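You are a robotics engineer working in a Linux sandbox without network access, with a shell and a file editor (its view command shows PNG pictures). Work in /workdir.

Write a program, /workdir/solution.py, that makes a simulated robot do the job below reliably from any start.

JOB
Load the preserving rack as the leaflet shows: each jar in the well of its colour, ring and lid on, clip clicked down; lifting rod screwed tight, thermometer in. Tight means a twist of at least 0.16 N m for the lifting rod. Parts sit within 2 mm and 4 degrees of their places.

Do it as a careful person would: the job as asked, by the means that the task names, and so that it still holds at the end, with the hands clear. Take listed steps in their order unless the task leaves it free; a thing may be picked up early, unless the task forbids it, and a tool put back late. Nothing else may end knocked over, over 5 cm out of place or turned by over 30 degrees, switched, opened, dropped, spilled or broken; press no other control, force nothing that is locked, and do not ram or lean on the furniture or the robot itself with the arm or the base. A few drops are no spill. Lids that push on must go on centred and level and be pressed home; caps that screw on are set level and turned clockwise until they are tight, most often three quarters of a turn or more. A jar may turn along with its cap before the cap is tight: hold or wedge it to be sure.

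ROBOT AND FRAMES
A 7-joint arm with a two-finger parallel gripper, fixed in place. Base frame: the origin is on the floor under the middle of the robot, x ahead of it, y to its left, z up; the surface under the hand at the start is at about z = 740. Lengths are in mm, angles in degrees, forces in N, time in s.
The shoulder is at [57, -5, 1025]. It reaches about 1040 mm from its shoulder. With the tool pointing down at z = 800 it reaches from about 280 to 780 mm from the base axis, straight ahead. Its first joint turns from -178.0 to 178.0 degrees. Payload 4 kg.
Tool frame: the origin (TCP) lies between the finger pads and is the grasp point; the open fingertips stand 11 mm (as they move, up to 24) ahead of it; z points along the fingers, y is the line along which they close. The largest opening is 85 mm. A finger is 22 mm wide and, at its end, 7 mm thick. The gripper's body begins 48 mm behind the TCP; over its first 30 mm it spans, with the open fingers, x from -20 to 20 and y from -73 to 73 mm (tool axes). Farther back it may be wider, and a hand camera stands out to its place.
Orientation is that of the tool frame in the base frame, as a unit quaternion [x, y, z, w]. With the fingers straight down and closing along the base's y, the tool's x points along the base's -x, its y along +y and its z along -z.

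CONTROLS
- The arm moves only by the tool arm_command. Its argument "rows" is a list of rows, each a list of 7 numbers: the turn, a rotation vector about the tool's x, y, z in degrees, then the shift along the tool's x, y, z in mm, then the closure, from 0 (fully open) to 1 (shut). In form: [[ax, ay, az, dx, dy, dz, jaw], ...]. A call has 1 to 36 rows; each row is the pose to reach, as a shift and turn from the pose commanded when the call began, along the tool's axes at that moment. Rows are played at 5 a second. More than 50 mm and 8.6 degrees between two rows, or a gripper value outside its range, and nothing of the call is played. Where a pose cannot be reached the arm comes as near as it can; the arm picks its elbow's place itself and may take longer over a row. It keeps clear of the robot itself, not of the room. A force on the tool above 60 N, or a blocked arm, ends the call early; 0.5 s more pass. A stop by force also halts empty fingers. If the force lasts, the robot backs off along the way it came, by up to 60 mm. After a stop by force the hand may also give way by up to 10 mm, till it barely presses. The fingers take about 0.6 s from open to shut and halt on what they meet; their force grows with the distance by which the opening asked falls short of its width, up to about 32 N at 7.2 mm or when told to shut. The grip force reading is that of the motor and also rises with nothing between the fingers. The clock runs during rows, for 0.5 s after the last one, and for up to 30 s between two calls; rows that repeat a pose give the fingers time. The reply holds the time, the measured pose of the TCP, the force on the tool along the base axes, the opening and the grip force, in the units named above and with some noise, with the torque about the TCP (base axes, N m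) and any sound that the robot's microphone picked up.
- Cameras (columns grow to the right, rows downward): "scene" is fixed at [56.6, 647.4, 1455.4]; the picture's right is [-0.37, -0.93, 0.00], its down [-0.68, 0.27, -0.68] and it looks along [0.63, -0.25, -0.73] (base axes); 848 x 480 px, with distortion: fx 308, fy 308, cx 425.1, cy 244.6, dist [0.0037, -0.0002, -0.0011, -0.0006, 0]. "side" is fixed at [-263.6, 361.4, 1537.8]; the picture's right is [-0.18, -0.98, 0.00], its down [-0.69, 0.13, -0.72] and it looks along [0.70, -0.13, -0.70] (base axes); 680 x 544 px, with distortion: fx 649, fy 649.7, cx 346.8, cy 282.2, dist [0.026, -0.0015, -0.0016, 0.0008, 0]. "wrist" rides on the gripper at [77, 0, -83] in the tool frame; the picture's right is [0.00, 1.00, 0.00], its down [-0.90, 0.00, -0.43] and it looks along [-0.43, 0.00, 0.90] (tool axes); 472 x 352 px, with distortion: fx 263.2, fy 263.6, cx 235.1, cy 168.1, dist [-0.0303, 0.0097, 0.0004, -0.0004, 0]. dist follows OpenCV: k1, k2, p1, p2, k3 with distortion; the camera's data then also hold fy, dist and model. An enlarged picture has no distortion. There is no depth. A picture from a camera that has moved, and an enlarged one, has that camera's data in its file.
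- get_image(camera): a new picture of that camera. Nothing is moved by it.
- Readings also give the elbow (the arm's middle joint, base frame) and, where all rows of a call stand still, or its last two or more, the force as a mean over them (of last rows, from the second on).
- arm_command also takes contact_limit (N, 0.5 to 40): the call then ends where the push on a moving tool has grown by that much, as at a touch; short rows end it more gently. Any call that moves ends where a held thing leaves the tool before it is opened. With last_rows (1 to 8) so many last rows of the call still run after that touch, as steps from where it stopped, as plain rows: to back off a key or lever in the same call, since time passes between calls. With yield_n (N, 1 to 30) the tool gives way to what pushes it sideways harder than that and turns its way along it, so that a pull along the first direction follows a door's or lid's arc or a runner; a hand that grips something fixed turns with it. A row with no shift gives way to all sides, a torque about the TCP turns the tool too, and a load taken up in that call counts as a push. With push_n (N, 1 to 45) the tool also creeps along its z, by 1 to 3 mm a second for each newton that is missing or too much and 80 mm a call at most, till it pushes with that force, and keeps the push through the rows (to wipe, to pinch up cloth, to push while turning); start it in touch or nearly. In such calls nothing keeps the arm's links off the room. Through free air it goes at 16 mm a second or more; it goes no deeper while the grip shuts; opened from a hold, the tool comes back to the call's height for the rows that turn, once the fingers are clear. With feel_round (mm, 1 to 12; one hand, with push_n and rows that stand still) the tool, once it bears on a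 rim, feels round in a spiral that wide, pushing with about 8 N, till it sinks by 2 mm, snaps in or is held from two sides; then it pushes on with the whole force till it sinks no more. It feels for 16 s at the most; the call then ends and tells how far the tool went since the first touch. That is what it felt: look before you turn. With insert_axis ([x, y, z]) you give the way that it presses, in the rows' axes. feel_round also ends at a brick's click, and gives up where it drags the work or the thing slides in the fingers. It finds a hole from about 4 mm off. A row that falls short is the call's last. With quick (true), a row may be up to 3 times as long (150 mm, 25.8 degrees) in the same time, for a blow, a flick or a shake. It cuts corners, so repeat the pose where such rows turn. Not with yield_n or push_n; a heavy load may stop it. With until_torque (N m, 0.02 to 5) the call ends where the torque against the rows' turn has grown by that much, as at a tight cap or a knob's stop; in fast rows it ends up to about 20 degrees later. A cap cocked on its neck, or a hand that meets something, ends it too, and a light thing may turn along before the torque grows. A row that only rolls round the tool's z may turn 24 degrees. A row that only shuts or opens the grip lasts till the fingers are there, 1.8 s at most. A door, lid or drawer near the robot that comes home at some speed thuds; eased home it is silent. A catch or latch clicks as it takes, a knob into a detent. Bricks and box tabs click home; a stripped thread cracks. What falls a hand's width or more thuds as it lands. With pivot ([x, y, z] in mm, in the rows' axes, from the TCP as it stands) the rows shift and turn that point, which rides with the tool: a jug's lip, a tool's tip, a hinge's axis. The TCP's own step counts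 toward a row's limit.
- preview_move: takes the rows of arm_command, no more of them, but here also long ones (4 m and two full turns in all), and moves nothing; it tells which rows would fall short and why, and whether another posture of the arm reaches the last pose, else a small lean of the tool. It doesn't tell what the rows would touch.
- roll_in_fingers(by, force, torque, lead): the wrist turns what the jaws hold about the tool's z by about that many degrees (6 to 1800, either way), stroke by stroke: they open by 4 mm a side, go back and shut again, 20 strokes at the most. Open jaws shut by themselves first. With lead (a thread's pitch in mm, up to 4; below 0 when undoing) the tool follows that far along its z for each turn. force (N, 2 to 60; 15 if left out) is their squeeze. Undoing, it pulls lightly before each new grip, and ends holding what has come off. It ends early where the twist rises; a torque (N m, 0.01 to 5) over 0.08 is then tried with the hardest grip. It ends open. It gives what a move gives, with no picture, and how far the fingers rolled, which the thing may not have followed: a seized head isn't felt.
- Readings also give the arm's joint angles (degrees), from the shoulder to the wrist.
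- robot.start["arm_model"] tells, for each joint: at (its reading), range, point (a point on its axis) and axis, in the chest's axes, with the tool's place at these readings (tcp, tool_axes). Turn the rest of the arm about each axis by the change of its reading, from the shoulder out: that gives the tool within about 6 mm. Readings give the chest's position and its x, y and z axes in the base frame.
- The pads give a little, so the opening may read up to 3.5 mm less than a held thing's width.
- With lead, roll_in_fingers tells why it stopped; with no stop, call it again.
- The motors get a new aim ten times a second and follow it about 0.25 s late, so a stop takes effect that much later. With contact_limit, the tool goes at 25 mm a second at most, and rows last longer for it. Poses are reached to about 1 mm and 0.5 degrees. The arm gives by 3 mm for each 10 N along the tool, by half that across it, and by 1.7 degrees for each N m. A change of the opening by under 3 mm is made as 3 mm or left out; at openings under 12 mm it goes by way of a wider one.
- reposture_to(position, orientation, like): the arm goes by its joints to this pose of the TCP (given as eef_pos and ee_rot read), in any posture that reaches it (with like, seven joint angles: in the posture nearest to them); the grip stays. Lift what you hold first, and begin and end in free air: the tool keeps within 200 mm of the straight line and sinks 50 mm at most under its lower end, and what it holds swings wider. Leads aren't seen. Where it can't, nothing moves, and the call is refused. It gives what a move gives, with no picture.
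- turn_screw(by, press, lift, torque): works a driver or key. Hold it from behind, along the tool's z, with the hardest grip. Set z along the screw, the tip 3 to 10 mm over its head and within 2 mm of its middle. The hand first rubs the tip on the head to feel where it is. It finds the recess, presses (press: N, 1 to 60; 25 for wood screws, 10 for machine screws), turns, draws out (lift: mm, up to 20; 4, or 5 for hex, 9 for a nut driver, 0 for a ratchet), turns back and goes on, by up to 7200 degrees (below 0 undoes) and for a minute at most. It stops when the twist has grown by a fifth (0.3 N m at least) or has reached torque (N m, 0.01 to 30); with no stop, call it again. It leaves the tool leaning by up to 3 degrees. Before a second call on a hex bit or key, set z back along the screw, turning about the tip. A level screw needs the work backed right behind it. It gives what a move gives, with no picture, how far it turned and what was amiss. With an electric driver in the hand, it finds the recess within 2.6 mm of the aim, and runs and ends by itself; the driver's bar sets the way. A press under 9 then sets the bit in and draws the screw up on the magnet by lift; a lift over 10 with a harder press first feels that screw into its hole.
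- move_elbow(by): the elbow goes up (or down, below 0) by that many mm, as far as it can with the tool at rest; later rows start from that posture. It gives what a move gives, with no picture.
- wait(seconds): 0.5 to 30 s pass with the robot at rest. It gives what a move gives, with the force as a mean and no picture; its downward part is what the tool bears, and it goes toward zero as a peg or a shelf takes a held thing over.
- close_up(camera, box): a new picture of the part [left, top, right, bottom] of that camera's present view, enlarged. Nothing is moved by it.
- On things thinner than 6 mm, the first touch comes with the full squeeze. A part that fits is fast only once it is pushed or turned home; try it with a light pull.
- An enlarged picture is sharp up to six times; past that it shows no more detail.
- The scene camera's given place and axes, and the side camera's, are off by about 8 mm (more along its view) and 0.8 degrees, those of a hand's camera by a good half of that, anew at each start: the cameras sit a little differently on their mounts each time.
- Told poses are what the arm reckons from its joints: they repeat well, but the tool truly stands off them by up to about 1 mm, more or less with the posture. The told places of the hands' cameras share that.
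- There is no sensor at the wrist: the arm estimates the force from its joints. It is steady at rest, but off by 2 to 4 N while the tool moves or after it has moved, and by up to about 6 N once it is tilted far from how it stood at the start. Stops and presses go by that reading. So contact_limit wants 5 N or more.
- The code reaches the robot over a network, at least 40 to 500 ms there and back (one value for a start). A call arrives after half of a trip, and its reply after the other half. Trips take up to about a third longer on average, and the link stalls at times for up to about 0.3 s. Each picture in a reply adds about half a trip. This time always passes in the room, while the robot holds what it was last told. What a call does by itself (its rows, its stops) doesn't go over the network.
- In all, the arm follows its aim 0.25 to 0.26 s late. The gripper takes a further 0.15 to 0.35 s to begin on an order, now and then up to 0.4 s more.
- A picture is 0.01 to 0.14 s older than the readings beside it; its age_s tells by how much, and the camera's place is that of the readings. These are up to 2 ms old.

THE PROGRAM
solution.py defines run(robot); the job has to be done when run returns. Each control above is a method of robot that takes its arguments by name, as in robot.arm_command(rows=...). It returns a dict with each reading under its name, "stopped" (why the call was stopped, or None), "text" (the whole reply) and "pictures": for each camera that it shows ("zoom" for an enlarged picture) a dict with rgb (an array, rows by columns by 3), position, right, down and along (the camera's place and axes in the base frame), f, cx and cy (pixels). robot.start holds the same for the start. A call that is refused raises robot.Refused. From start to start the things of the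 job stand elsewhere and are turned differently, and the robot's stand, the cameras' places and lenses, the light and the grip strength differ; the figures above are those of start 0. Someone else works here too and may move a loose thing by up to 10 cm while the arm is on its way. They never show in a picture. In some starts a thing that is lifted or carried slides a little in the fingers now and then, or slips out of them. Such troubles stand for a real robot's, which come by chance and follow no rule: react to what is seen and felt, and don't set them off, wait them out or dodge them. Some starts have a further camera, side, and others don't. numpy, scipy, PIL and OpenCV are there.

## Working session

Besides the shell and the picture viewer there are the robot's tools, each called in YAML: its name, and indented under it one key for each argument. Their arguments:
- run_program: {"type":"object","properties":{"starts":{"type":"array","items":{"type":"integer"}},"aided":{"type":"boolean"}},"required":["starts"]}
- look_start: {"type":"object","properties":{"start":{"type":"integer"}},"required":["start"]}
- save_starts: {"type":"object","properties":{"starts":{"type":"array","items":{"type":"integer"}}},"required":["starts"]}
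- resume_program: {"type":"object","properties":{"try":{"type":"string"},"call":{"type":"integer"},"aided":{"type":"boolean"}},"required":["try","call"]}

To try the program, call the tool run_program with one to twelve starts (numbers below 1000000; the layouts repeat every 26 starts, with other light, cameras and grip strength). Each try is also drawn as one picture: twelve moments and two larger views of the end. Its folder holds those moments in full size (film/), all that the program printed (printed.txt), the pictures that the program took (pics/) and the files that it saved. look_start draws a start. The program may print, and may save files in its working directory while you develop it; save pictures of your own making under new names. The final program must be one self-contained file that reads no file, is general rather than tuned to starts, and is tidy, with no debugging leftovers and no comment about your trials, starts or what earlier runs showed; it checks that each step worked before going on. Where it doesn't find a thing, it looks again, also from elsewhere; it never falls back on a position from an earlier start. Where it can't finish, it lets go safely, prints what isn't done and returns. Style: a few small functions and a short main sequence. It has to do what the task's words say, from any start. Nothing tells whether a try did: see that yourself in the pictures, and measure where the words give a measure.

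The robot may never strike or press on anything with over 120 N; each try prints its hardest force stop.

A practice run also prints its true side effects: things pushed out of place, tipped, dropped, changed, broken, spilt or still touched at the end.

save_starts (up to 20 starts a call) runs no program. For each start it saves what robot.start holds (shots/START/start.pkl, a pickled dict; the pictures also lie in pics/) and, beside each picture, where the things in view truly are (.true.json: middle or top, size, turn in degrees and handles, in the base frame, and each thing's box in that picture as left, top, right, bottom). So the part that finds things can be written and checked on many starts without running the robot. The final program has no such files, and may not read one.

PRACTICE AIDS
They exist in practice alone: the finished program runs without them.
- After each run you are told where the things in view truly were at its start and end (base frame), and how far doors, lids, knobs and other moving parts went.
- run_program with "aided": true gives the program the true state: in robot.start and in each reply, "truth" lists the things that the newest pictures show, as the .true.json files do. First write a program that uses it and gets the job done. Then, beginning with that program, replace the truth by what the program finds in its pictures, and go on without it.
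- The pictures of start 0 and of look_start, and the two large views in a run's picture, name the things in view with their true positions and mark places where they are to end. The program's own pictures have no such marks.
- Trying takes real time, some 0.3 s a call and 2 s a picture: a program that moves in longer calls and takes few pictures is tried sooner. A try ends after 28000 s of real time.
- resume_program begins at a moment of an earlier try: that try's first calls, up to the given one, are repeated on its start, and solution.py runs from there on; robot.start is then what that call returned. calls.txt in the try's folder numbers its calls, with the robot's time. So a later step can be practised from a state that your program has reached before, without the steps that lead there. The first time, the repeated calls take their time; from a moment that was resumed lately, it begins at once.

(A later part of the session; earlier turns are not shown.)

```bash
cd /workdir; ls; wc -l src/*.py; cat src/a_base.py src/b_arm.py
```

```text
cal0.py
dev.py
dl.py
drops.py
ed.py
g1.py
g2.py
g3.py
geo.py
head.txt
kin0.py
lay.py
lg.sh
lib.py
log.txt
mk.sh
mock.py
mont.py
pics
runs
sh.py
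shots
showlog.py
slides.py
smoke.sh
solution.py
src
src_v25
src_v31
src_v32
src_v34
src_v37
start0
t1.py
t10.py
t11.py
t12.py
t13.py
t14.py
t15.py
t16.py
t17.py
t18.py
t19.py
t2.py
t20.py
t21.py
t22.py
t23.py
t24.py
t25.py
t26.py
t27.py
t28.py
t29.py
t3.py
t30.py
t4.py
t5.py
t6.py
t7.py
t8.py
t9.py
tmp
top.py
vz.py
xlib.py
xp.py
   92 src/a_base.py
  237 src/b_arm.py
  266 src/c_parts.py
  246 src/d_see.py
  214 src/e_bench.py
  365 src/f_hand.py
  289 src/g_job.py
   10 src/h_run.py
   44 src/x_collect.py
  111 src/x_dev.py
   18 src/x_run.py
    7 src/x_survey.py
   29 src/x_t.py
 1928 total
"""Loads the preserving rack: jars, rings, lids, clips, lifting rod and thermometer.

Lengths are in mm and angles in degrees. A pose is a 4 x 4 matrix in the base frame.
"""
import contextlib
import itertools
from dataclasses import dataclass, field

import cv2
import numpy as np
from scipy.spatial import cKDTree
from scipy.spatial.transform import Rotation

TABLE = 740.0
X, Y, Z = np.eye(3)
O = np.zeros(3)


class Trouble(Exception):
    """A step did not work."""


class Misfit(Trouble):
    """A planned move won't do after all; nothing has been touched."""


# ---------------------------------------------------------------- geometry

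def unit(v):
    return v / np.maximum(np.linalg.norm(v, axis=-1, keepdims=True), 1e-9)


def heading(angle):
    a = np.radians(angle)
    return np.stack([np.cos(a), np.sin(a), 0 * a], -1)


def bearing(v):
    return np.degrees(np.arctan2(v[1], v[0]))


def wrap(angle, period=360):
    return (angle + period / 2) % period - period / 2


def between(u, v):
    return np.degrees(np.arccos(np.clip(unit(u) @ unit(v), -1, 1)))


def apart(p, q):
    """Distance as seen from above."""
    return np.linalg.norm((p - q)[..., :2], axis=-1)


def shift(v):
    pose = np.eye(4)
    pose[:3, 3] = v
    return pose


def turn(vector):
    pose = np.eye(4)
    pose[:3, :3] = Rotation.from_rotvec(np.array(vector, float), degrees=True).as_matrix()
    return pose


def turn_of(pose):
    return Rotation.from_matrix(pose[:3, :3]).as_rotvec(degrees=True)


def swing(u, v):
    """The least turn that takes direction u to direction v."""
    return turn(unit(np.cross(u, v)) * between(u, v))


def at(pose):
    return pose[:3, 3]


def carry(pose, points):
    return np.asarray(points, float) @ pose[:3, :3].T + at(pose)


def flat(place, angle=0.0):
    return shift(place) @ turn(Z * angle)


def about(point, rotation):
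    return shift(point) @ rotation @ shift(-point)


inverse = np.linalg.inv


# ---------------------------------------------------------------- the arm

SHOULDER = np.array([60.0, 0.0, 1025.0])
UPPER_ARM, FOREARM, HAND = 420.8, 314.4, 309.5
WIDE = 85.0
DOWN = turn(X * 180)


def tool(place, facing, tilt=0.0):
    """The hand pointing down, its camera toward `facing`, its fingers tilted that way."""
    return flat(place, facing) @ turn(-Y * tilt) @ DOWN


def radial(place):
    """Distance and bearing of a place from the shoulder."""
    return apart(place, SHOULDER), bearing(place - SHOULDER)


def polar(distance, angle, height):
    return SHOULDER * [1, 1, 0] + distance * heading(angle) + Z * height


def wrist_angles(pose):
    """Joints 4 to 7 with the elbow up, or None where the pose is out of reach."""
    wrist = at(pose) - HAND * pose[:3, 2] - SHOULDER
    cosine = (wrist @ wrist - UPPER_ARM ** 2 - FOREARM ** 2) / (2 * UPPER_ARM * FOREARM)
    if not -0.79 < cosine < 0.975:
        return None
    elbow = np.arccos(cosine)
    pitch = (np.arctan2(np.hypot(*wrist[:2]), wrist[2]) + elbow
             - np.arctan2(FOREARM * np.sin(elbow), UPPER_ARM + FOREARM * cosine))
    forearm = turn(Z * bearing(wrist)) @ turn(Y * np.degrees(pitch))
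    m = forearm[:3, :3].T @ pose[:3, :3] @ np.diag([-1, -1, 1])
    q5, q6 = -bearing(m[:, 2]), between(m[:, 2], Z)
    q7 = -bearing(m[2] * [-1, 1, 1])
    if abs(q5) > 115:
        q5, q6, q7 = wrap(q5 + 180), -q6, wrap(q7 + 180)
    return (np.degrees(elbow), q5, q6, q7) if abs(q6) < 110 else None


def strain(pose):
    """How awkward a pose is for the arm: 0 is easy, infinite is out of reach."""
    angles = wrist_angles(pose)
    if angles is None:
        return np.inf
    q4, q5, q6, q7 = angles
    excess = [(28 - q4) / 12, (q4 - 130) / 15, (abs(q5) - 75) / 30, min(25 - q6, 40) / 15,
              (q6 - 95) / 15, (abs(q7) - 125) / 25]
    return np.maximum(excess, 0).sum() + abs(q7) / 400


def fingertip(opening):
    """How far the fingertips stand ahead of the TCP."""
    return np.sqrt(57 ** 2 - max(opening / 2 - 6.3, 0) ** 2) - 32.8


def hand_boxes(opening):
    """Low and high corners of boxes round the half of the hand with y > 0, pads first."""
    t, h = fingertip(opening), opening / 2
    return np.array([
        [(-11, h, t - 6), (11, h + 7.5, t)], [(-11, h, t - 24), (11, h + 14, t - 6)],
        [(-14, h, t - 38), (14, h + 22, t - 24)], [(-20, h, t - 62), (20, h + 34, t - 38)],
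        [(-20, 0, -105), (20, max(h + 34, 66), min(t - 62, -48))], [(-38, 0, -145), (38, 42, -82)],
        [(-46, 0, -360), (46, 46, -145)], [(-56, 0, -124), (-30, 18, -85)],
        [(38, 0, -130), (98, 16, -84)], [(30, 0, -169), (77, 46, -142)]], float)


def corners(boxes):
    picks = np.array(list(itertools.product((0, 1), repeat=3)))
    return boxes[:, picks, [0, 1, 2]]


def box_gap(points, boxes):
    gaps = np.maximum(boxes[:, 0] - points[:, None], points[:, None] - boxes[:, 1]).max(2)
    return gaps.min(initial=100.0)


def hand_gap(pose, opening, obstacles):
    """Room between the hand and the nearest of the obstacle points."""
    local = carry(inverse(pose), obstacles)
    local[:, 1] = abs(local[:, 1])
    near = (abs(local[:, 0]) < 130) & (local[:, 1] < 110) & (local[:, 2] < 60)
    return box_gap(local[near], hand_boxes(opening))


def hand_bottom(pose, opening):
    points = corners(hand_boxes(opening)).reshape(-1, 3)
    return carry(pose, np.vstack([points, points * [1, -1, 1]]))[:, 2].min()


def to_polar(pose, roll_hint):
    """Distance, bearing, height, the fingers' lean and their roll, as seen from the shoulder."""
    distance, angle = radial(at(pose))
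    local = turn(-Z * angle) @ pose
    lean = swing(-Z, local[:3, 2])
    roll = bearing((inverse(lean) @ local)[:3, 0])
    return np.array([distance, angle, pose[2, 3], *turn_of(lean)[:2],
                     roll_hint + wrap(roll - roll_hint)])


def from_polar(c):
    return flat(polar(*c[:3]), c[1]) @ turn([c[3], c[4], 0]) @ turn(Z * c[5]) @ DOWN


def sampled(waypoints, pace):
    """Poses along polar waypoints, at most `pace` times a row's limits apart."""
    poses = []
    for a, b in zip(waypoints, waypoints[1:]):
        d = abs(b - a)
        length = np.linalg.norm([d[0], np.radians(d[1]) * max(a[0], b[0]), d[2]])
        angle = np.hypot(np.hypot(d[3], d[4]), max(d[1], abs(b[1] - a[1] + b[5] - a[5])))
        count = int(np.ceil(max(length / 45, angle / 7.2) / pace - 0.01))
        poses += [from_polar(a + (b - a) * (i + 1) / count) for i in range(count)]
    return poses or [from_polar(waypoints[-1])]


def routes(a, b, pace):
    """Ways between two polar poses, from the most direct to the highest."""
    for level in TABLE + np.array([0, 130, 170, 220, 270, 330]):
        raised = [np.r_[c[:2], max(c[2], level), c[3:]] for c in (a, b)]
        drawn_in = [np.r_[min(c[0], 540), c[1:3], 0, 0, c[5]] for c in raised]
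        for via in (raised, [raised[0], *drawn_in, raised[1]], drawn_in):
            yield sampled([a, *via, b], pace)


class Arm:
    """Moves the hand and keeps the latest readings."""

    def __init__(self, robot):
        self.robot = robot
        self.reading = robot.start
        self.opening = min(robot.start["width"], WIDE)
        self.load = None
        self.snaps = 0

    @property
    def pose(self):
        rotation = Rotation.from_quat(self.reading["ee_rot"]).as_rotvec(degrees=True)
        return shift(self.reading["eef_pos"]) @ turn(rotation)

    @property
    def width(self):
        return self.reading["width"]

    @property
    def is_holding(self):
        return self.width > self.opening + 0.7

    def call(self, control, **arguments):
        self.reading = {**self.reading, **getattr(self.robot, control)(**arguments)}
        self.snaps += "snap" in self.reading["text"]
        return self.reading

    def rows(self, start, poses):
        rows, last = [], np.zeros(3)
        for step in (inverse(start) @ pose for pose in poses):
            short = turn_of(step)
            last = min(short, short - 360 * unit(short), key=lambda v: np.linalg.norm(v - last))
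            rows.append([*last.tolist(), *at(step).tolist(), 1 - self.opening / WIDE])
        return rows

    def follow(self, poses, **limits):
        """Plays the poses; tells whether something stopped the arm."""
        start = self.pose
        for i in range(0, len(poses), 36):
            if self.call("arm_command", rows=self.rows(start, poses[i:i + 36]), **limits)["stopped"]:
                return True
            start = poses[i:i + 36][-1]
        return False

    def line(self, goal, step=20.0, **limits):
        start = self.pose
        change = inverse(start) @ goal
        count = int(max(np.linalg.norm(at(change)) / step, np.linalg.norm(turn_of(change)) / 6)) + 1
        return self.follow([start @ shift(at(change) * s) @ turn(turn_of(change) * s)
                            for s in np.arange(1, count + 1) / count], **limits)

    def nudge(self, way, **limits):
        return self.line(shift(way) @ self.pose, **limits)

    def grip(self, opening):
        self.opening = float(np.clip(opening, 0, WIDE))
        self.follow([self.pose] * 4)

    def can_follow(self, poses):
        picks = np.unique(np.linspace(0, len(poses) - 1, 36).round().astype(int))
        rows = self.rows(self.pose, [poses[i] for i in picks])
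        try:
            return "would fall short" not in self.robot.preview_move(rows=rows)["text"]
        except self.robot.Refused:
            return False

    def room(self, pose, obstacles):
        """Room round the hand and its load at a pose."""
        opening = max(self.opening, self.width)
        gap = min(hand_gap(pose, opening, obstacles), hand_bottom(pose, opening) - TABLE)
        if self.load:
            held, box = pose @ self.load.pose, self.load.bounds[None]
            gap = min(gap, box_gap(carry(inverse(held), obstacles), box),
                      carry(held, corners(box)[0])[:, 2].min() - TABLE)
        return gap

    def plan(self, goal, obstacles, then=()):
        """A free path to the goal from which the poses in `then` can be reached, or None."""
        if wrist_angles(goal) is None:
            return None
        margin = min(22, self.room(self.pose, obstacles) - 2, self.room(goal, obstacles) - 2)

        def is_free(path):
            return all(map(wrist_angles, path[3:])) and all(self.room(p, obstacles) > margin for p in path)

        start, roll = to_polar(self.pose, self.reading["joint angles"][6]), wrist_angles(goal)[3]
        for roll in [r for r in (roll, roll - 360, roll + 360) if abs(r) < 200]:
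            paths = filter(is_free, routes(start, to_polar(goal, roll), 0.7 if self.load else 1))
            for path in itertools.islice(paths, 4):
                if self.can_follow([*path, *then]):
                    return path
        return None

    def straighten(self):
        """Brings the arm into its plain, elbow-up posture, high over the table."""
        angle = np.clip(radial(at(self.pose))[1], -80, 80)
        goal = tool(polar(450, angle, TABLE + 290), angle)
        q4, _, q6, _ = wrist_angles(goal)
        with contextlib.suppress(self.robot.Refused):
            self.call("reposture_to", position=at(goal).tolist(),
                      orientation=Rotation.from_matrix(goal[:3, :3]).as_quat().tolist(),
                      like=[float(q) for q in (angle, 180 - q4 - q6, 0, q4, 0, q6, 0)])

    def travel(self, goal, obstacles, then=()):
        path = self.plan(goal, obstacles, then)
        if path is None:
            raise Misfit("no free way for the arm")
        if self.follow(path):
            raise Trouble("the arm was stopped on its way")
```

```bash
cd /workdir; cat src/c_parts.py src/d_see.py
```

```text
# ---------------------------------------------------------------- shapes of the things
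# An edge is a row of 12 numbers: point, tangent, a direction to the outside, and the tint
# (weights of log red, green and blue) in which the inside stands out from the outside.

LIGHT = np.array([0.5, 0.4, 0.1])
WARM = np.array([0.7, 0.0, -0.7])
PALE = np.array([0.9, 0.2, -0.5])
BLACK = -0.35 * LIGHT
SHADE = np.array([0.1, -0.2, -0.9])
RED = np.array([0.7, -0.7, 0.0])
COLOURS = {"purple": np.array([0.6, -0.78, 0.18]), "green": np.array([0.25, 0.55, -0.8]),
           "orange": np.array([0.65, 0.11, -0.76]), "yellow": np.array([0.46, 0.35, -0.81])}
BLUE = np.array([-0.18, 0.0, 0.18])
WELLS = {"purple": 45, "green": 135, "orange": 225, "yellow": 315}
WELL_CIRCLE, TUBE = 66.5, np.array([88.0, 0.0, 52.0])
RAIL_END = 95.0
CLIP_HALF = [(11, 19), (16, 9), (27, 9), (28.7, 6.5), (28.7, -10.5), (27.3, -14.2), (30.7, -18.8)]
CLIP_LINE = np.array([(-x, 0, z) for x, z in CLIP_HALF[::-1]] + [(x, 0, z) for x, z in CLIP_HALF])


def edges(points, tangents, outward, tint):
    return np.hstack(np.broadcast_arrays(points, tangents, outward, tint)).astype(float)


def circle(centre, radius, tint, count=32, side=1):
    out = heading(np.arange(count) * 360 / count)
    return edges(centre + radius * out, np.cross(Z, out), side * out, tint)


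def band(centre, inner, outer, tint, count=32):
    return np.vstack([circle(centre, outer, tint, count), circle(centre, inner, tint, count, -1)])


def segment(a, b, outward, tint, count):
    a, b = np.array(a, float), np.array(b, float)
    return edges(a + np.outer((np.arange(count) + 0.5) / count, b - a), unit(b - a), outward, tint)


def rectangle(length, width, z, tint, count=10):
    ends = [np.array([x * length / 2, y * width / 2, z]) for x, y in ((1, 1), (-1, 1), (-1, -1), (1, -1))]
    return np.vstack([segment(a, b, unit(np.cross(b - a, Z)), tint, count)
                      for a, b in zip(ends, ends[1:] + ends[:1])])


def flanks(eye, radius, low, high, tint, count):
    """The two sides of a cylinder round z as seen from the eye."""
    spread = np.degrees(np.arccos(min(1.0, radius / np.hypot(*eye[:2]))))
    sides = heading(bearing(eye) + np.array([spread, -spread]))
    return np.vstack([segment(radius * s + Z * low, radius * s + Z * high, s, tint, count) for s in sides])


def rim(eye, radius, z, facing, tint, count=32):
    """The part of a cylinder's end that lies on its outline; `facing` is 1 at the top, else -1."""
    e = circle(Z * z, radius, tint, count)
    sight = eye - e[:, :3]
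    keep = ((sight * e[:, 6:9]).sum(1) > 0) != (sight[:, 2] * facing > 0)
    e[:, 6:9] += facing * Z
    return e[keep]


def jar_outline(eye, tint):
    """The coloured part; from the side also the glass mouth, which tells one end from the other."""
    parts = [rim(eye, 24.5, 47, 1, tint), rim(eye, 24.4, 3.5, -1, tint)]
    if np.hypot(*eye[:2]) > 0.15 * abs(eye[2]) + 24:
        parts.append(flanks(eye, 24.5, 3.5, 47, tint, 5))
    if np.hypot(*eye[:2]) > 1.7 * abs(eye[2] - 32):
        parts.append(rim(eye, 22, 64, 1, 1.5 * WARM, 16))
    return np.vstack(parts)


def ring_outline(eye):
    ring = band(Z, 22.5, 26.6, RED)
    tab = [segment((28, y, 1), (36, y, 1), Y * y, 1.1 * RED, 4) for y in (-6, 6)]
    return np.vstack([ring[ring[:, 0] < 25.8], *tab, segment((36.5, -6, 1), (36.5, 6, 1), X, 1.1 * RED, 4)])


def lid_outline(eye):
    return np.vstack([circle(Z * 12, 26.6, LIGHT), circle(Z * 12, 23.4, 1.01 * LIGHT, side=-1)])


def clip_outline(eye):
    """From its side a clip shows its bright cut edge, from above the outline of its strip."""
    parts = []
    for a, b in zip(CLIP_LINE, CLIP_LINE[1:]):
        normal, count = unit(np.cross(b - a, Y)), int(np.linalg.norm(b - a) / 5) + 1
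        for s in (1, -1):
            if abs(eye[1]) > abs(eye[2]):
                offset = Y * 8 * np.sign(eye[1]) + 0.6 * s * normal
                parts.append(segment(a + offset, b + offset, s * normal, LIGHT, count))
            elif normal @ unit(eye - a) * np.sign(eye[2]) > 0.3 and min(a[2], b[2]) > -11:
                parts.append(segment(a + Y * 8 * s, b + Y * 8 * s, Y * s, PALE, 2 * count))
    for s in (1, -1):
        if abs(eye[1]) < abs(eye[2]):
            x, z = (30.7, -18.8) if eye[0] * s > 40 or eye[2] < 0 else (28.3, 8)
            parts.append(segment((x * s, -7, z), (x * s, 7, z), X * s, PALE, 8))
    return np.vstack(parts)


def rod_outline(eye):
    """From above, a standing rod shows only its knob."""
    if eye[2] > 2 * np.hypot(*eye[:2]):
        return circle(Z * 3, 15.4, BLACK)
    return np.vstack([flanks(eye, 3.7, -118, -18, PALE, 20), flanks(eye, 15.4, -7, 8, BLACK, 4),
                      rim(eye, 12.5, 13, 1, BLACK), rim(eye, 3, -125, -1, PALE, 8)])


def thermometer_outline(eye):
    return np.vstack([flanks(eye, 2.75, -98, -22, PALE, 18), flanks(eye, 19.3, -3, 4, WARM, 4),
                      rim(eye, 19.3, 6.5, 1, WARM), rim(eye, 1, -107.5, -1, PALE, 8)])


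def rod_tip(eye):
    """Held upright over the table, the rod shows its dark shaft and its brass thread."""
    return np.vstack([flanks(eye, 3.7, -110, -65, SHADE, 12), rim(eye, 3.7, -112, -1, -WARM, 16),
                      flanks(eye, 3.7, -123, -113, WARM, 4), rim(eye, 3.5, -125, -1, WARM, 16)])


def thermometer_tip(eye):
    return np.vstack([flanks(eye, 2.75, -100, -48, SHADE, 14), rim(eye, 1.2, -108.5, -1, 1.1 * SHADE, 12)])


def rack_outline(eye):
    wells = [band(WELL_CIRCLE * heading(WELLS[c]) + Z * 18, 25.5, 31, COLOURS[c], 12) for c in WELLS]
    return np.vstack([*wells, circle(Z * 7, 105, PALE, 24)])


def rack_marks(eye):
    """The rack's dark holes, which show its place more sharply than its wells do."""
    outer = [97.1 * heading(a) for a in range(0, 360, 10)]
    inner = [25 * heading(a) for a in range(0, 360, 45)]
    return np.vstack([circle(p + Z * 7, 2, -LIGHT, 6) for p in outer + inner])


def leaflet_outline(eye):
    sides = [segment((0, 211 * s, 2), (20, 211 * s, 37), Y * s, PALE, 6) for s in (1, -1)]
    return np.vstack([segment((0, -211, 2), (0, 211, 2), -X, PALE, 30), *sides])


def grid(corner, *sides, pitch=5.0):
    """Points over the line, face or block that the sides span."""
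    spans = [np.outer(np.linspace(0, 1, int(np.linalg.norm(s) / pitch) + 2), s) for s in sides]
    return np.array([corner + sum(p) for p in itertools.product(*spans)])


def drum(centre, radius, low, high):
    """Points over the side and the ends of a cylinder."""
    rings = [(radius, z) for z in np.linspace(low, high, int((high - low) / 6) + 2)]
    rings += [(r, z) for r in np.arange(radius - 8, 0, -8) for z in (low, high)]
    return np.vstack([circle(centre + Z * z, r, Z, int(r * 1.3) + 4)[:, :3] for r, z in rings])


@dataclass
class Pinch:
    """Where the fingers can close on a thing, in its own frame."""
    place: np.ndarray
    across: np.ndarray
    width: float
    depth: float                        # how far below the place the fingertips go
    room: float                         # how much wider the fingers open
    cost: float = 0.0


@dataclass(eq=False)
class Kind:
    """What a kind of thing looks like, how it may lie on the table and where it can be held."""
    name: str
    outline: callable
    body: np.ndarray
    rests: tuple = (np.eye(4),)
    turns: range = range(1)             # the headings that a search tries
    pitch: float = 1.0                  # the search's grid
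    probe: tuple = (1.5, 2.0)           # how far inside and outside of an edge it compares
    colours: tuple = ("grey",)
    twins: range = range(1)             # turns about its z that leave it the same
    sure: float = 0.68                  # the match from which it counts as found at first sight
    pinches: list = ()

    def headings(self, rest):
        return range(1) if self.twins is ROUND and rest[2, 2] > 0.9 else self.turns


def stick_pinches(head, shaft):
    """Best near the head, where the weight is; at need over the corners of the head."""
    return ([Pinch(O, X, head, 6, 12, 1), Pinch(O, X, head, 3.5, 9, 3)]
            + [Pinch(O, unit(X + Z * skew), head + 1, 5, 13, 6) for skew in (0.3, -0.3)]
            + [Pinch(-Z * down, X, shaft, depth, 2 * depth, cost)
               for down, depth, cost in ((30, 6, 0), (48, 6, 1.5), (70, 6, 3), (27, 4, 3), (92, 4, 6))])


def clip_pinches():
    """Across the legs, between a corner and the far foot, across the strip, and through a shoulder."""
    foot = CLIP_LINE[0]
    return ([Pinch(Z * 2, X, 60, 6.3, room, cost) for room, cost in ((16, 0), (8, 1))]
            + [Pinch((c + foot) / 2, unit(c - foot), np.linalg.norm(c - foot) + 1, 6.3, 13, 3)
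               for c in (np.array([28.2, 0, 8]), np.array([11, 0, 19]))]
            + [Pinch(place, Y, 16, 6, 10, 2) for place in (Z * 15, X * 28 - Z * 9)]
            + [Pinch(np.array([17.5, 0, 11.5]), unit(X * 10 + Z * 16), 7, 6.3, 10, 3)])


ROUND = range(0, 360, 15)
STICK = dict(turns=range(0, 360, 3), pitch=1.5, probe=(2.7, 3), twins=ROUND)
PLANK = dict(turns=range(0, 180, 4), pitch=3.0, probe=(5, 6), colours=("orange", "yellow"))
JARS = {c: Kind(f"{c} jar", lambda eye, c=c: jar_outline(eye, 0.85 * COLOURS[c] + 0.15 * WARM),
                np.vstack([drum(O, 25, 0, 50), drum(O, 27, 50, 56), drum(O, 22.5, 56, 64)]),
                rests=(np.eye(4), shift(Z * 25.2) @ turn(Y * 88)), turns=range(0, 360, 10), pitch=2.5,
                probe=(11, 7), colours=(c,), twins=ROUND, sure=0.5,
                pinches=[Pinch(Z * z, X, 53, 10, room, cost)
                         for z, room, cost in ((46, 20, 0), (30, 20, 0.5), (46, 10, 1), (30, 10, 1.5))])
        for c in WELLS}
RING = Kind("ring", ring_outline,
            np.vstack([circle(Z, 26.6, Z)[:, :3], grid(X * 27 - Y * 6, X * 9.5, Y * 12)]),
            rests=(np.eye(4), shift(Z * 15)), turns=range(0, 360, 10), pitch=1.25,
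            colours=("orange", "purple"),
            pinches=[Pinch(X * 39, Y, 11, -1.8, 8)]
            + [Pinch(24.5 * way, way, 5, -1.8, 9, 2) for way in heading(np.arange(60, 301, 30))])
LID = Kind("lid", lid_outline, drum(O, 27, 0, 12), twins=ROUND,
           pinches=[Pinch(Z * 6, X, 53.5, 3.5, room, cost) for room, cost in ((16.5, 0), (8.5, 1))])
CLIP = Kind("clip", clip_outline,
            np.vstack([grid(a - Y * 8, b - a, Y * 16, pitch=6) for a, b in zip(CLIP_LINE, CLIP_LINE[1:])]),
            rests=(shift(Z * 19), shift(Z * 8) @ turn(X * 90), shift(Z * 19.5) @ turn(X * 180)),
            turns=range(0, 360, 4), probe=(0.6, 2.2), twins=range(0, 360, 180), pinches=clip_pinches())
ROD = Kind("lifting rod", rod_outline, np.vstack([drum(O, 4, -125, -14), drum(O, 15.5, -14, 13)]),
           rests=(shift(Z * 15.8) @ turn(Y * 84.5),), pinches=stick_pinches(31, 8), **STICK)
THERMOMETER = Kind("thermometer", thermometer_outline,
                   np.vstack([drum(O, 3, -107.5, -6), drum(O, 21, -6, 6)]),
                   rests=(shift(Z * 20.6) @ turn(Y * 80),), pinches=stick_pinches(42, 6), **STICK)
STICKS = ROD, THERMOMETER
HOLES = {ROD: (Z * 26, 6), THERMOMETER: (TUBE, 45)}          # a stick's hole in the rack: mouth and depth
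RACK = Kind("rack", rack_outline,
            np.vstack([drum(O, 105, 6, 7), drum(O, 10.5, 7, 26), drum(TUBE * [1, 1, 0], 7, 7, 52)]
                      + [circle(WELL_CIRCLE * heading(a) + Z * 23, 30, Z)[:, :3] for a in WELLS.values()]),
            turns=range(0, 360, 4), pitch=2.0, probe=(2.5, 4), colours=("grey", *COLOURS))
BOARD = Kind("ring board", lambda eye: rectangle(192, 152, 3, WARM),
             np.vstack([grid(np.array([-96, -76, 6]), X * 192, Y * 152, pitch=7)]
                       + [grid(np.array([-RAIL_END, y - 2.75, 15]), X * 2 * RAIL_END, Y * 5.5, pitch=6)
                          for y in (-55, -30, 30, 55)]), **PLANK)
STAND = Kind("stand", lambda eye: rectangle(140, 80, 3, WARM),
             np.vstack([grid(np.array([-70, -40, 6]), X * 140, Y * 80), drum(X * 30, 16, 6, 40),
                        drum(-X * 30, 16, 6, 40)]), **PLANK)
LEAFLET = Kind("leaflet", leaflet_outline,
               np.vstack([grid(-Y * 212, Y * 424, np.array([152, 0, 274]), pitch=9),
                          grid(-Y * 212 + Z * 3, Y * 424, X * 165, pitch=12)]),
               turns=range(-90, 120, 2), pitch=4.0, probe=(5, 8))


@dataclass(eq=False)
class Thing:
    kind: Kind
    pose: np.ndarray
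    match: float = 1.0                  # the share of its edges that the pictures bear out
    views: list = field(default_factory=list)
    seated: tuple = ()                  # the step by which it came onto the rack

    @property
    def place(self):
        return at(self.pose)

    @property
    def points(self):
        return carry(self.pose, self.kind.body)

    @property
    def bounds(self):
        return np.array([self.kind.body.min(0), self.kind.body.max(0)])


# ---------------------------------------------------------------- seeing

LEVEL, FREE = (20, 20, 0, 0, 0, 10), (20, 20, 4, 4, 4, 10)      # how freely a fit shifts and turns a thing


def camera_pose(picture):
    pose = shift(picture["position"])
    pose[:3, :3] = np.transpose([picture[axis] for axis in ("right", "down", "along")])
    return pose


class View:
    """An undistorted picture in log colours, blank where the fingers hide the scene."""

    def __init__(self, picture, hand, opening, correction):
        self.told = camera_pose(picture)
        self.pose = self.told @ correction
        self.focal, self.middle = picture["f"], np.array([picture["cx"], picture["cy"]])
        self.colours = np.log(cv2.GaussianBlur(np.float32(picture["rgb"]), (0, 0), 0.6) + 12)
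        for box in corners(hand_boxes(opening)[:4]):
            for side in (1, -1):
                self.hide(carry(hand, box * [1, side, 1]))

    @property
    def eye(self):
        return at(self.pose)

    def project(self, points):
        local = (points - self.eye) @ self.pose[:3, :3]
        return local[..., :2] / np.maximum(local[..., 2:], 1) * self.focal + self.middle

    def hide(self, points):
        outline = cv2.convexHull(np.int32(self.project(points).clip(-20000, 20000)))
        cv2.fillConvexPoly(self.colours, outline, [np.nan] * 3)

    def sample(self, points):
        """Colours at a two-dimensional array of points."""
        return cv2.remap(self.colours, np.float32(self.project(points)), None, cv2.INTER_LINEAR,
                         borderValue=[np.nan] * 3)

    def ground(self, pixels, height):
        rays = np.c_[(pixels - self.middle) / self.focal, np.ones(len(pixels))] @ self.pose[:3, :3].T
        return self.eye + rays * (height - self.eye[2]) / np.minimum(rays[:, 2:], -0.3)

    def field(self, height, pitch):
        """A level grid of points that covers the picture."""
        rows, columns = self.colours.shape[:2]
        seen = self.ground(np.array([(0, 0), (columns, 0), (0, rows), (columns, rows)]), height)
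        xs, ys = (np.arange(seen[:, i].min(), seen[:, i].max(), pitch) for i in (0, 1))
        return np.stack(np.broadcast_arrays(xs[None], ys[:, None], height), -1)


def placed_edges(outline, pose, eye):
    """Points, outward directions square to the line of sight, and tints of a thing's edges."""
    e = outline(carry(inverse(pose), eye))
    points, tangents, outward = carry(pose, e[:, :3]), e[:, 3:6] @ pose[:3, :3].T, e[:, 6:9] @ pose[:3, :3].T
    normals = unit(np.cross(tangents, points - eye))
    return points, normals * np.sign((normals * outward).sum(1, keepdims=True)), e[:, 9:]


def edge_offsets(view, outline, pose, reach, lenient=False):
    """For each edge point in view: how far out and how plainly the picture has that edge.

    A lenient look takes any change of colour for an edge, whatever the thing lies on.
    """
    points, normals, tints = placed_edges(outline, pose, view.eye)
    pixel = np.linalg.norm(at(pose) - view.eye) / view.focal
    gap = max(0.9 * pixel, reach / 6, 0.3)
    count = int(np.ceil(3 * max(reach, 2 * pixel) / gap))
    steps = np.arange(-count - 3, count + 4) * gap / 3
    profile = view.sample(points[:, None] + steps[:, None] * normals[:, None])
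    change, steps = profile[:, :-6] - profile[:, 6:], steps[3:-3]
    contrast = (change * tints[:, None]).sum(2)
    if lenient:
        contrast = np.maximum(contrast, 0.3 * np.linalg.norm(change, axis=2))
    seen = np.isfinite(contrast).all(1)
    contrast = contrast[seen]
    best = (np.tanh(2 * contrast) * (1 - 0.4 * (steps / steps[-1]) ** 2) + 0.5 * contrast).argmax(1)
    peak = np.maximum(contrast - 0.7 * contrast[np.arange(len(best)), best, None], 0)
    peak *= abs(steps - steps[best, None]) < 1.1 * gap
    offsets = ((peak + 1e-9) * steps).sum(1) / (peak + 1e-9).sum(1)
    plain = np.clip(contrast[np.arange(len(best)), best] / 0.12 - 0.25, 0, 1)
    return points[seen], normals[seen], offsets, plain, np.full(len(best), pixel), tints[seen, 0]


def motion_rows(frame, points, normals):
    """How each edge moves outward with a shift along and a turn about the frame's axes."""
    levers = np.radians(np.cross(points - at(frame), normals))
    return np.hstack([normals @ frame[:3, :3], levers @ frame[:3, :3]])


def robust_step(rows, offsets, weights, slack, scale):
    rows = rows * slack
    step = np.zeros(rows.shape[1])
    for _ in range(6):
        w = weights / (1 + ((rows @ step - offsets) / scale) ** 2) / scale ** 2
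        step = np.linalg.solve(rows.T @ (rows * w[:, None]) + 4 * np.eye(len(step)), rows.T @ (w * offsets))
    return step * slack


def small_move(step):
    return shift(step[:3]) @ turn(step[3:6])


def level_frame(pose):
    """Upright axes at a thing, x along its length."""
    along = pose[:3, 0] if abs(pose[2, 0]) < 0.7 else pose[:3, 2]
    return flat(at(pose), bearing(along))


def fit(kind, pose, views, reach=5.0, slack=LEVEL, frame=None, outline=None, lenient=False):
    """The thing drawn onto its edges in the views. Blur may swell the edges by about a pixel."""
    slack, outline = np.r_[slack, 0.5], outline or kind.outline
    for reach in (reach, reach, *np.geomspace(reach, min(reach, 1.5), 4)):
        found = [edge_offsets(view, outline, pose, reach, lenient) for view in views]
        points, normals, offsets, plain, pixel, groups = map(np.concatenate, zip(*found))
        axes = level_frame(pose) if frame is None else frame
        rows, tolerance = np.c_[motion_rows(axes, points, normals), pixel], 0.4 + 0.7 * pixel
        step = robust_step(rows, offsets, plain, slack, np.maximum(tolerance / 2, reach / 3))
        pose = axes @ small_move(step) @ inverse(axes) @ pose
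    step[6] = max(step[6], -0.4)
    agree = plain * (abs(rows @ step - offsets) < tolerance)
    names, counts = np.unique(outline(carry(inverse(pose), views[0].eye))[:, 9], return_counts=True)
    shares = [agree[groups == n].sum() / max((groups == n).sum(), 0.6 * c) for n, c in zip(names, counts)]
    return Thing(kind, pose, np.prod(shares) ** (1 / len(shares)), views)


def colour_names(thing):
    """The names that fit the colour just inside the thing's upper edges."""
    samples = [np.full(3, np.nan)]
    for view in thing.views:
        points, normals, _ = placed_edges(thing.kind.outline, thing.pose, view.eye)
        inside = (points - thing.kind.probe[0] * normals)[points[:, 2] > np.median(points[:, 2]) - 3]
        samples += [c - c.mean() for c in view.sample(inside[None])[0]]
    hue = np.nanmedian(samples, 0) if np.isfinite(samples).any() else O
    nearest = min(COLOURS, key=lambda c: between(hue, COLOURS[c]))
    return {name for name, fits in (("grey", np.linalg.norm(hue) < 0.34),
                                    (nearest, hue @ COLOURS[nearest] > 0.15)) if fits}


def tint_levels(colours, tint, pad):
    """The colours in one tint as bytes, twice: with what is unseen as darkest, and as lightest."""
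    level = np.pad((colours @ tint - 4 * sum(tint)) * 40 + 128, pad, constant_values=np.nan).clip(1, 254)
    return np.uint8(np.nan_to_num(level, nan=0)), np.uint8(np.nan_to_num(level, nan=255))


def heading_scores(kind, rest, colours, points, normals, tints):
    """For each heading, how well the edges fit at each place of a colour map, from 0 to 100."""
    height, width = colours.shape[:2]
    pad, cap = int((np.hypot(*points.T[:2]).max() + 10) / kind.pitch), 9
    levels = {tint: tint_levels(colours, tint, pad) for tint in set(map(tuple, tints))}
    for angle in kind.headings(rest):
        inner, outer = (np.int32((carry(turn(Z * angle), points + d * normals)[:, :2] / kind.pitch).round())
                        + pad for d in (-kind.probe[0], kind.probe[1]))
        total = np.zeros((height, width), np.uint16)
        for (ax, ay), (bx, by), tint in zip(inner, outer, map(tuple, tints)):
            step = cv2.subtract(levels[tint][0][ay:ay + height, ax:ax + width],
                                levels[tint][1][by:by + height, bx:bx + width])
            total += cv2.threshold(step, cap, cap, cv2.THRESH_TRUNC)[1]
        yield angle, cv2.convertScaleAbs(total, alpha=100 / cap / len(points))


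def guesses(kind, rest, view, count):
    """The likeliest poses of a kind of thing in one view, by trying all places and headings."""
    whole = placed_edges(kind.outline, rest, Z * 1e4 + X)
    keep = np.linspace(0, len(whole[0]) - 1, min(len(whole[0]), 56)).astype(int)
    points, normals, tints = (part[keep] for part in whole)
    places = view.field(TABLE + np.median(points[:, 2]), kind.pitch)
    best, angles = np.zeros(places.shape[:2], np.uint8), np.zeros(places.shape[:2], np.int16)
    for angle, scores in heading_scores(kind, rest, view.sample(places), points, normals, tints):
        angles[scores > best] = angle
        best = cv2.max(best, scores)
    found = []
    for _ in range(count):
        _, score, _, (x, y) = cv2.minMaxLoc(best)
        if score > 45:
            found.append((score, flat(places[y, x] * [1, 1, 0] + Z * TABLE, angles[y, x]) @ rest))
        cv2.circle(best, (x, y), int(18 / kind.pitch), 0, -1)
    return found


def calibrate(rack, views):
    """The true seat of the hand camera, as a correction, and the rack's pose along with it."""
    pose, correction = rack.pose, np.eye(4)
    slack = np.array([10, 10, 0, 0, 0, 3, 5, 5, 5, 1, 1, 1])
    for outline, reach in [(rack_outline, r) for r in (10, 10, 6, 3, 2)] + [(rack_marks, 1.2)] * 3:
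        found = [edge_offsets(view, outline, pose, reach) for view in views]
        rows = [np.hstack([motion_rows(pose, points, normals), -motion_rows(view.pose, points, normals)])
                for view, (points, normals, *_) in zip(views, found)]
        _, _, offsets, plain, *_ = map(np.concatenate, zip(*found))
        step = robust_step(np.vstack(rows), offsets, plain, slack, reach / 3)
        pose, correction = pose @ small_move(step), correction @ small_move(step[6:])
        for view in views:
            view.pose = view.told @ correction
    return correction, Thing(RACK, pose, np.mean(plain * (abs(offsets) < 1)))


def colour_cast(views):
    """How the colour of the table, the bluest thing in the views, differs from its plain blue."""
    colours = np.vstack([view.colours[::8, ::8].reshape(-1, 3) for view in views])
    table = np.median(colours[colours @ WARM < np.nanpercentile(colours @ WARM, 35)], 0)
    return table - table.mean() - BLUE


def table_outline(views, known=None):
    """The convex outline of the blue table top, as far as it is known and seen."""
    points = [] if known is None else [known[:, 0]]
    for view in views:
        blue = cv2.erode(np.uint8(view.colours @ WARM < -0.14), np.ones((7, 7)))
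        points.append(view.ground(np.argwhere(blue[::4, ::4])[:, ::-1] * 4, TABLE)[:, :2])
    return cv2.convexHull(np.float32(np.vstack(points)))


def depth_in(outline, place):
    return cv2.pointPolygonTest(outline, (float(place[0]), float(place[1])), True)


def seeing(views, place):
    return [v for v in views if np.isfinite(v.sample(place[None, None])).all()]


def locate(kind, views, allowed, count, astray=False, lifts=(0,), likely=()):
    """The allowed things of a kind that the views show, the best first.

    Things that are astray may lie askew on top of others, and so be lifted.
    """
    rests = [shift(Z * lift) @ rest for lift in lifts for rest in kind.rests]
    hints = [g for view in views for rest in rests for g in guesses(kind, rest, view, count + 2)]
    tried, found = [], []
    for pose in [*likely, *(pose for _, pose in sorted(hints, key=lambda g: -g[0]))]:
        is_new = not any(np.allclose(pose, p, rtol=0, atol=[0.2, 0.2, 0.2, 4]) for p in tried)
        if len(tried) < 10 * (count + len(rests)) and is_new and allowed(Thing(kind, pose)):
            tried.append(pose)
            level = fit(kind, pose, seeing(views, at(pose)) or views, 2 * kind.pitch + 3)
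            found.append(level)
            for lenient, doubt in ((False, 0.05), (True, 0.15)) if astray and level.match < 0.85 else ():
                found.append(fit(kind, pose, level.views, 2 * kind.pitch + 3, FREE, lenient=lenient))
                found[-1].match -= doubt
    things = []
    for thing in sorted(found, key=lambda t: -t.match):
        if (all(apart(thing.place, t.place) > 25 for t in things) and allowed(thing)
                and colour_names(thing) & set(kind.colours)):
            things.append(thing)
    return things
```

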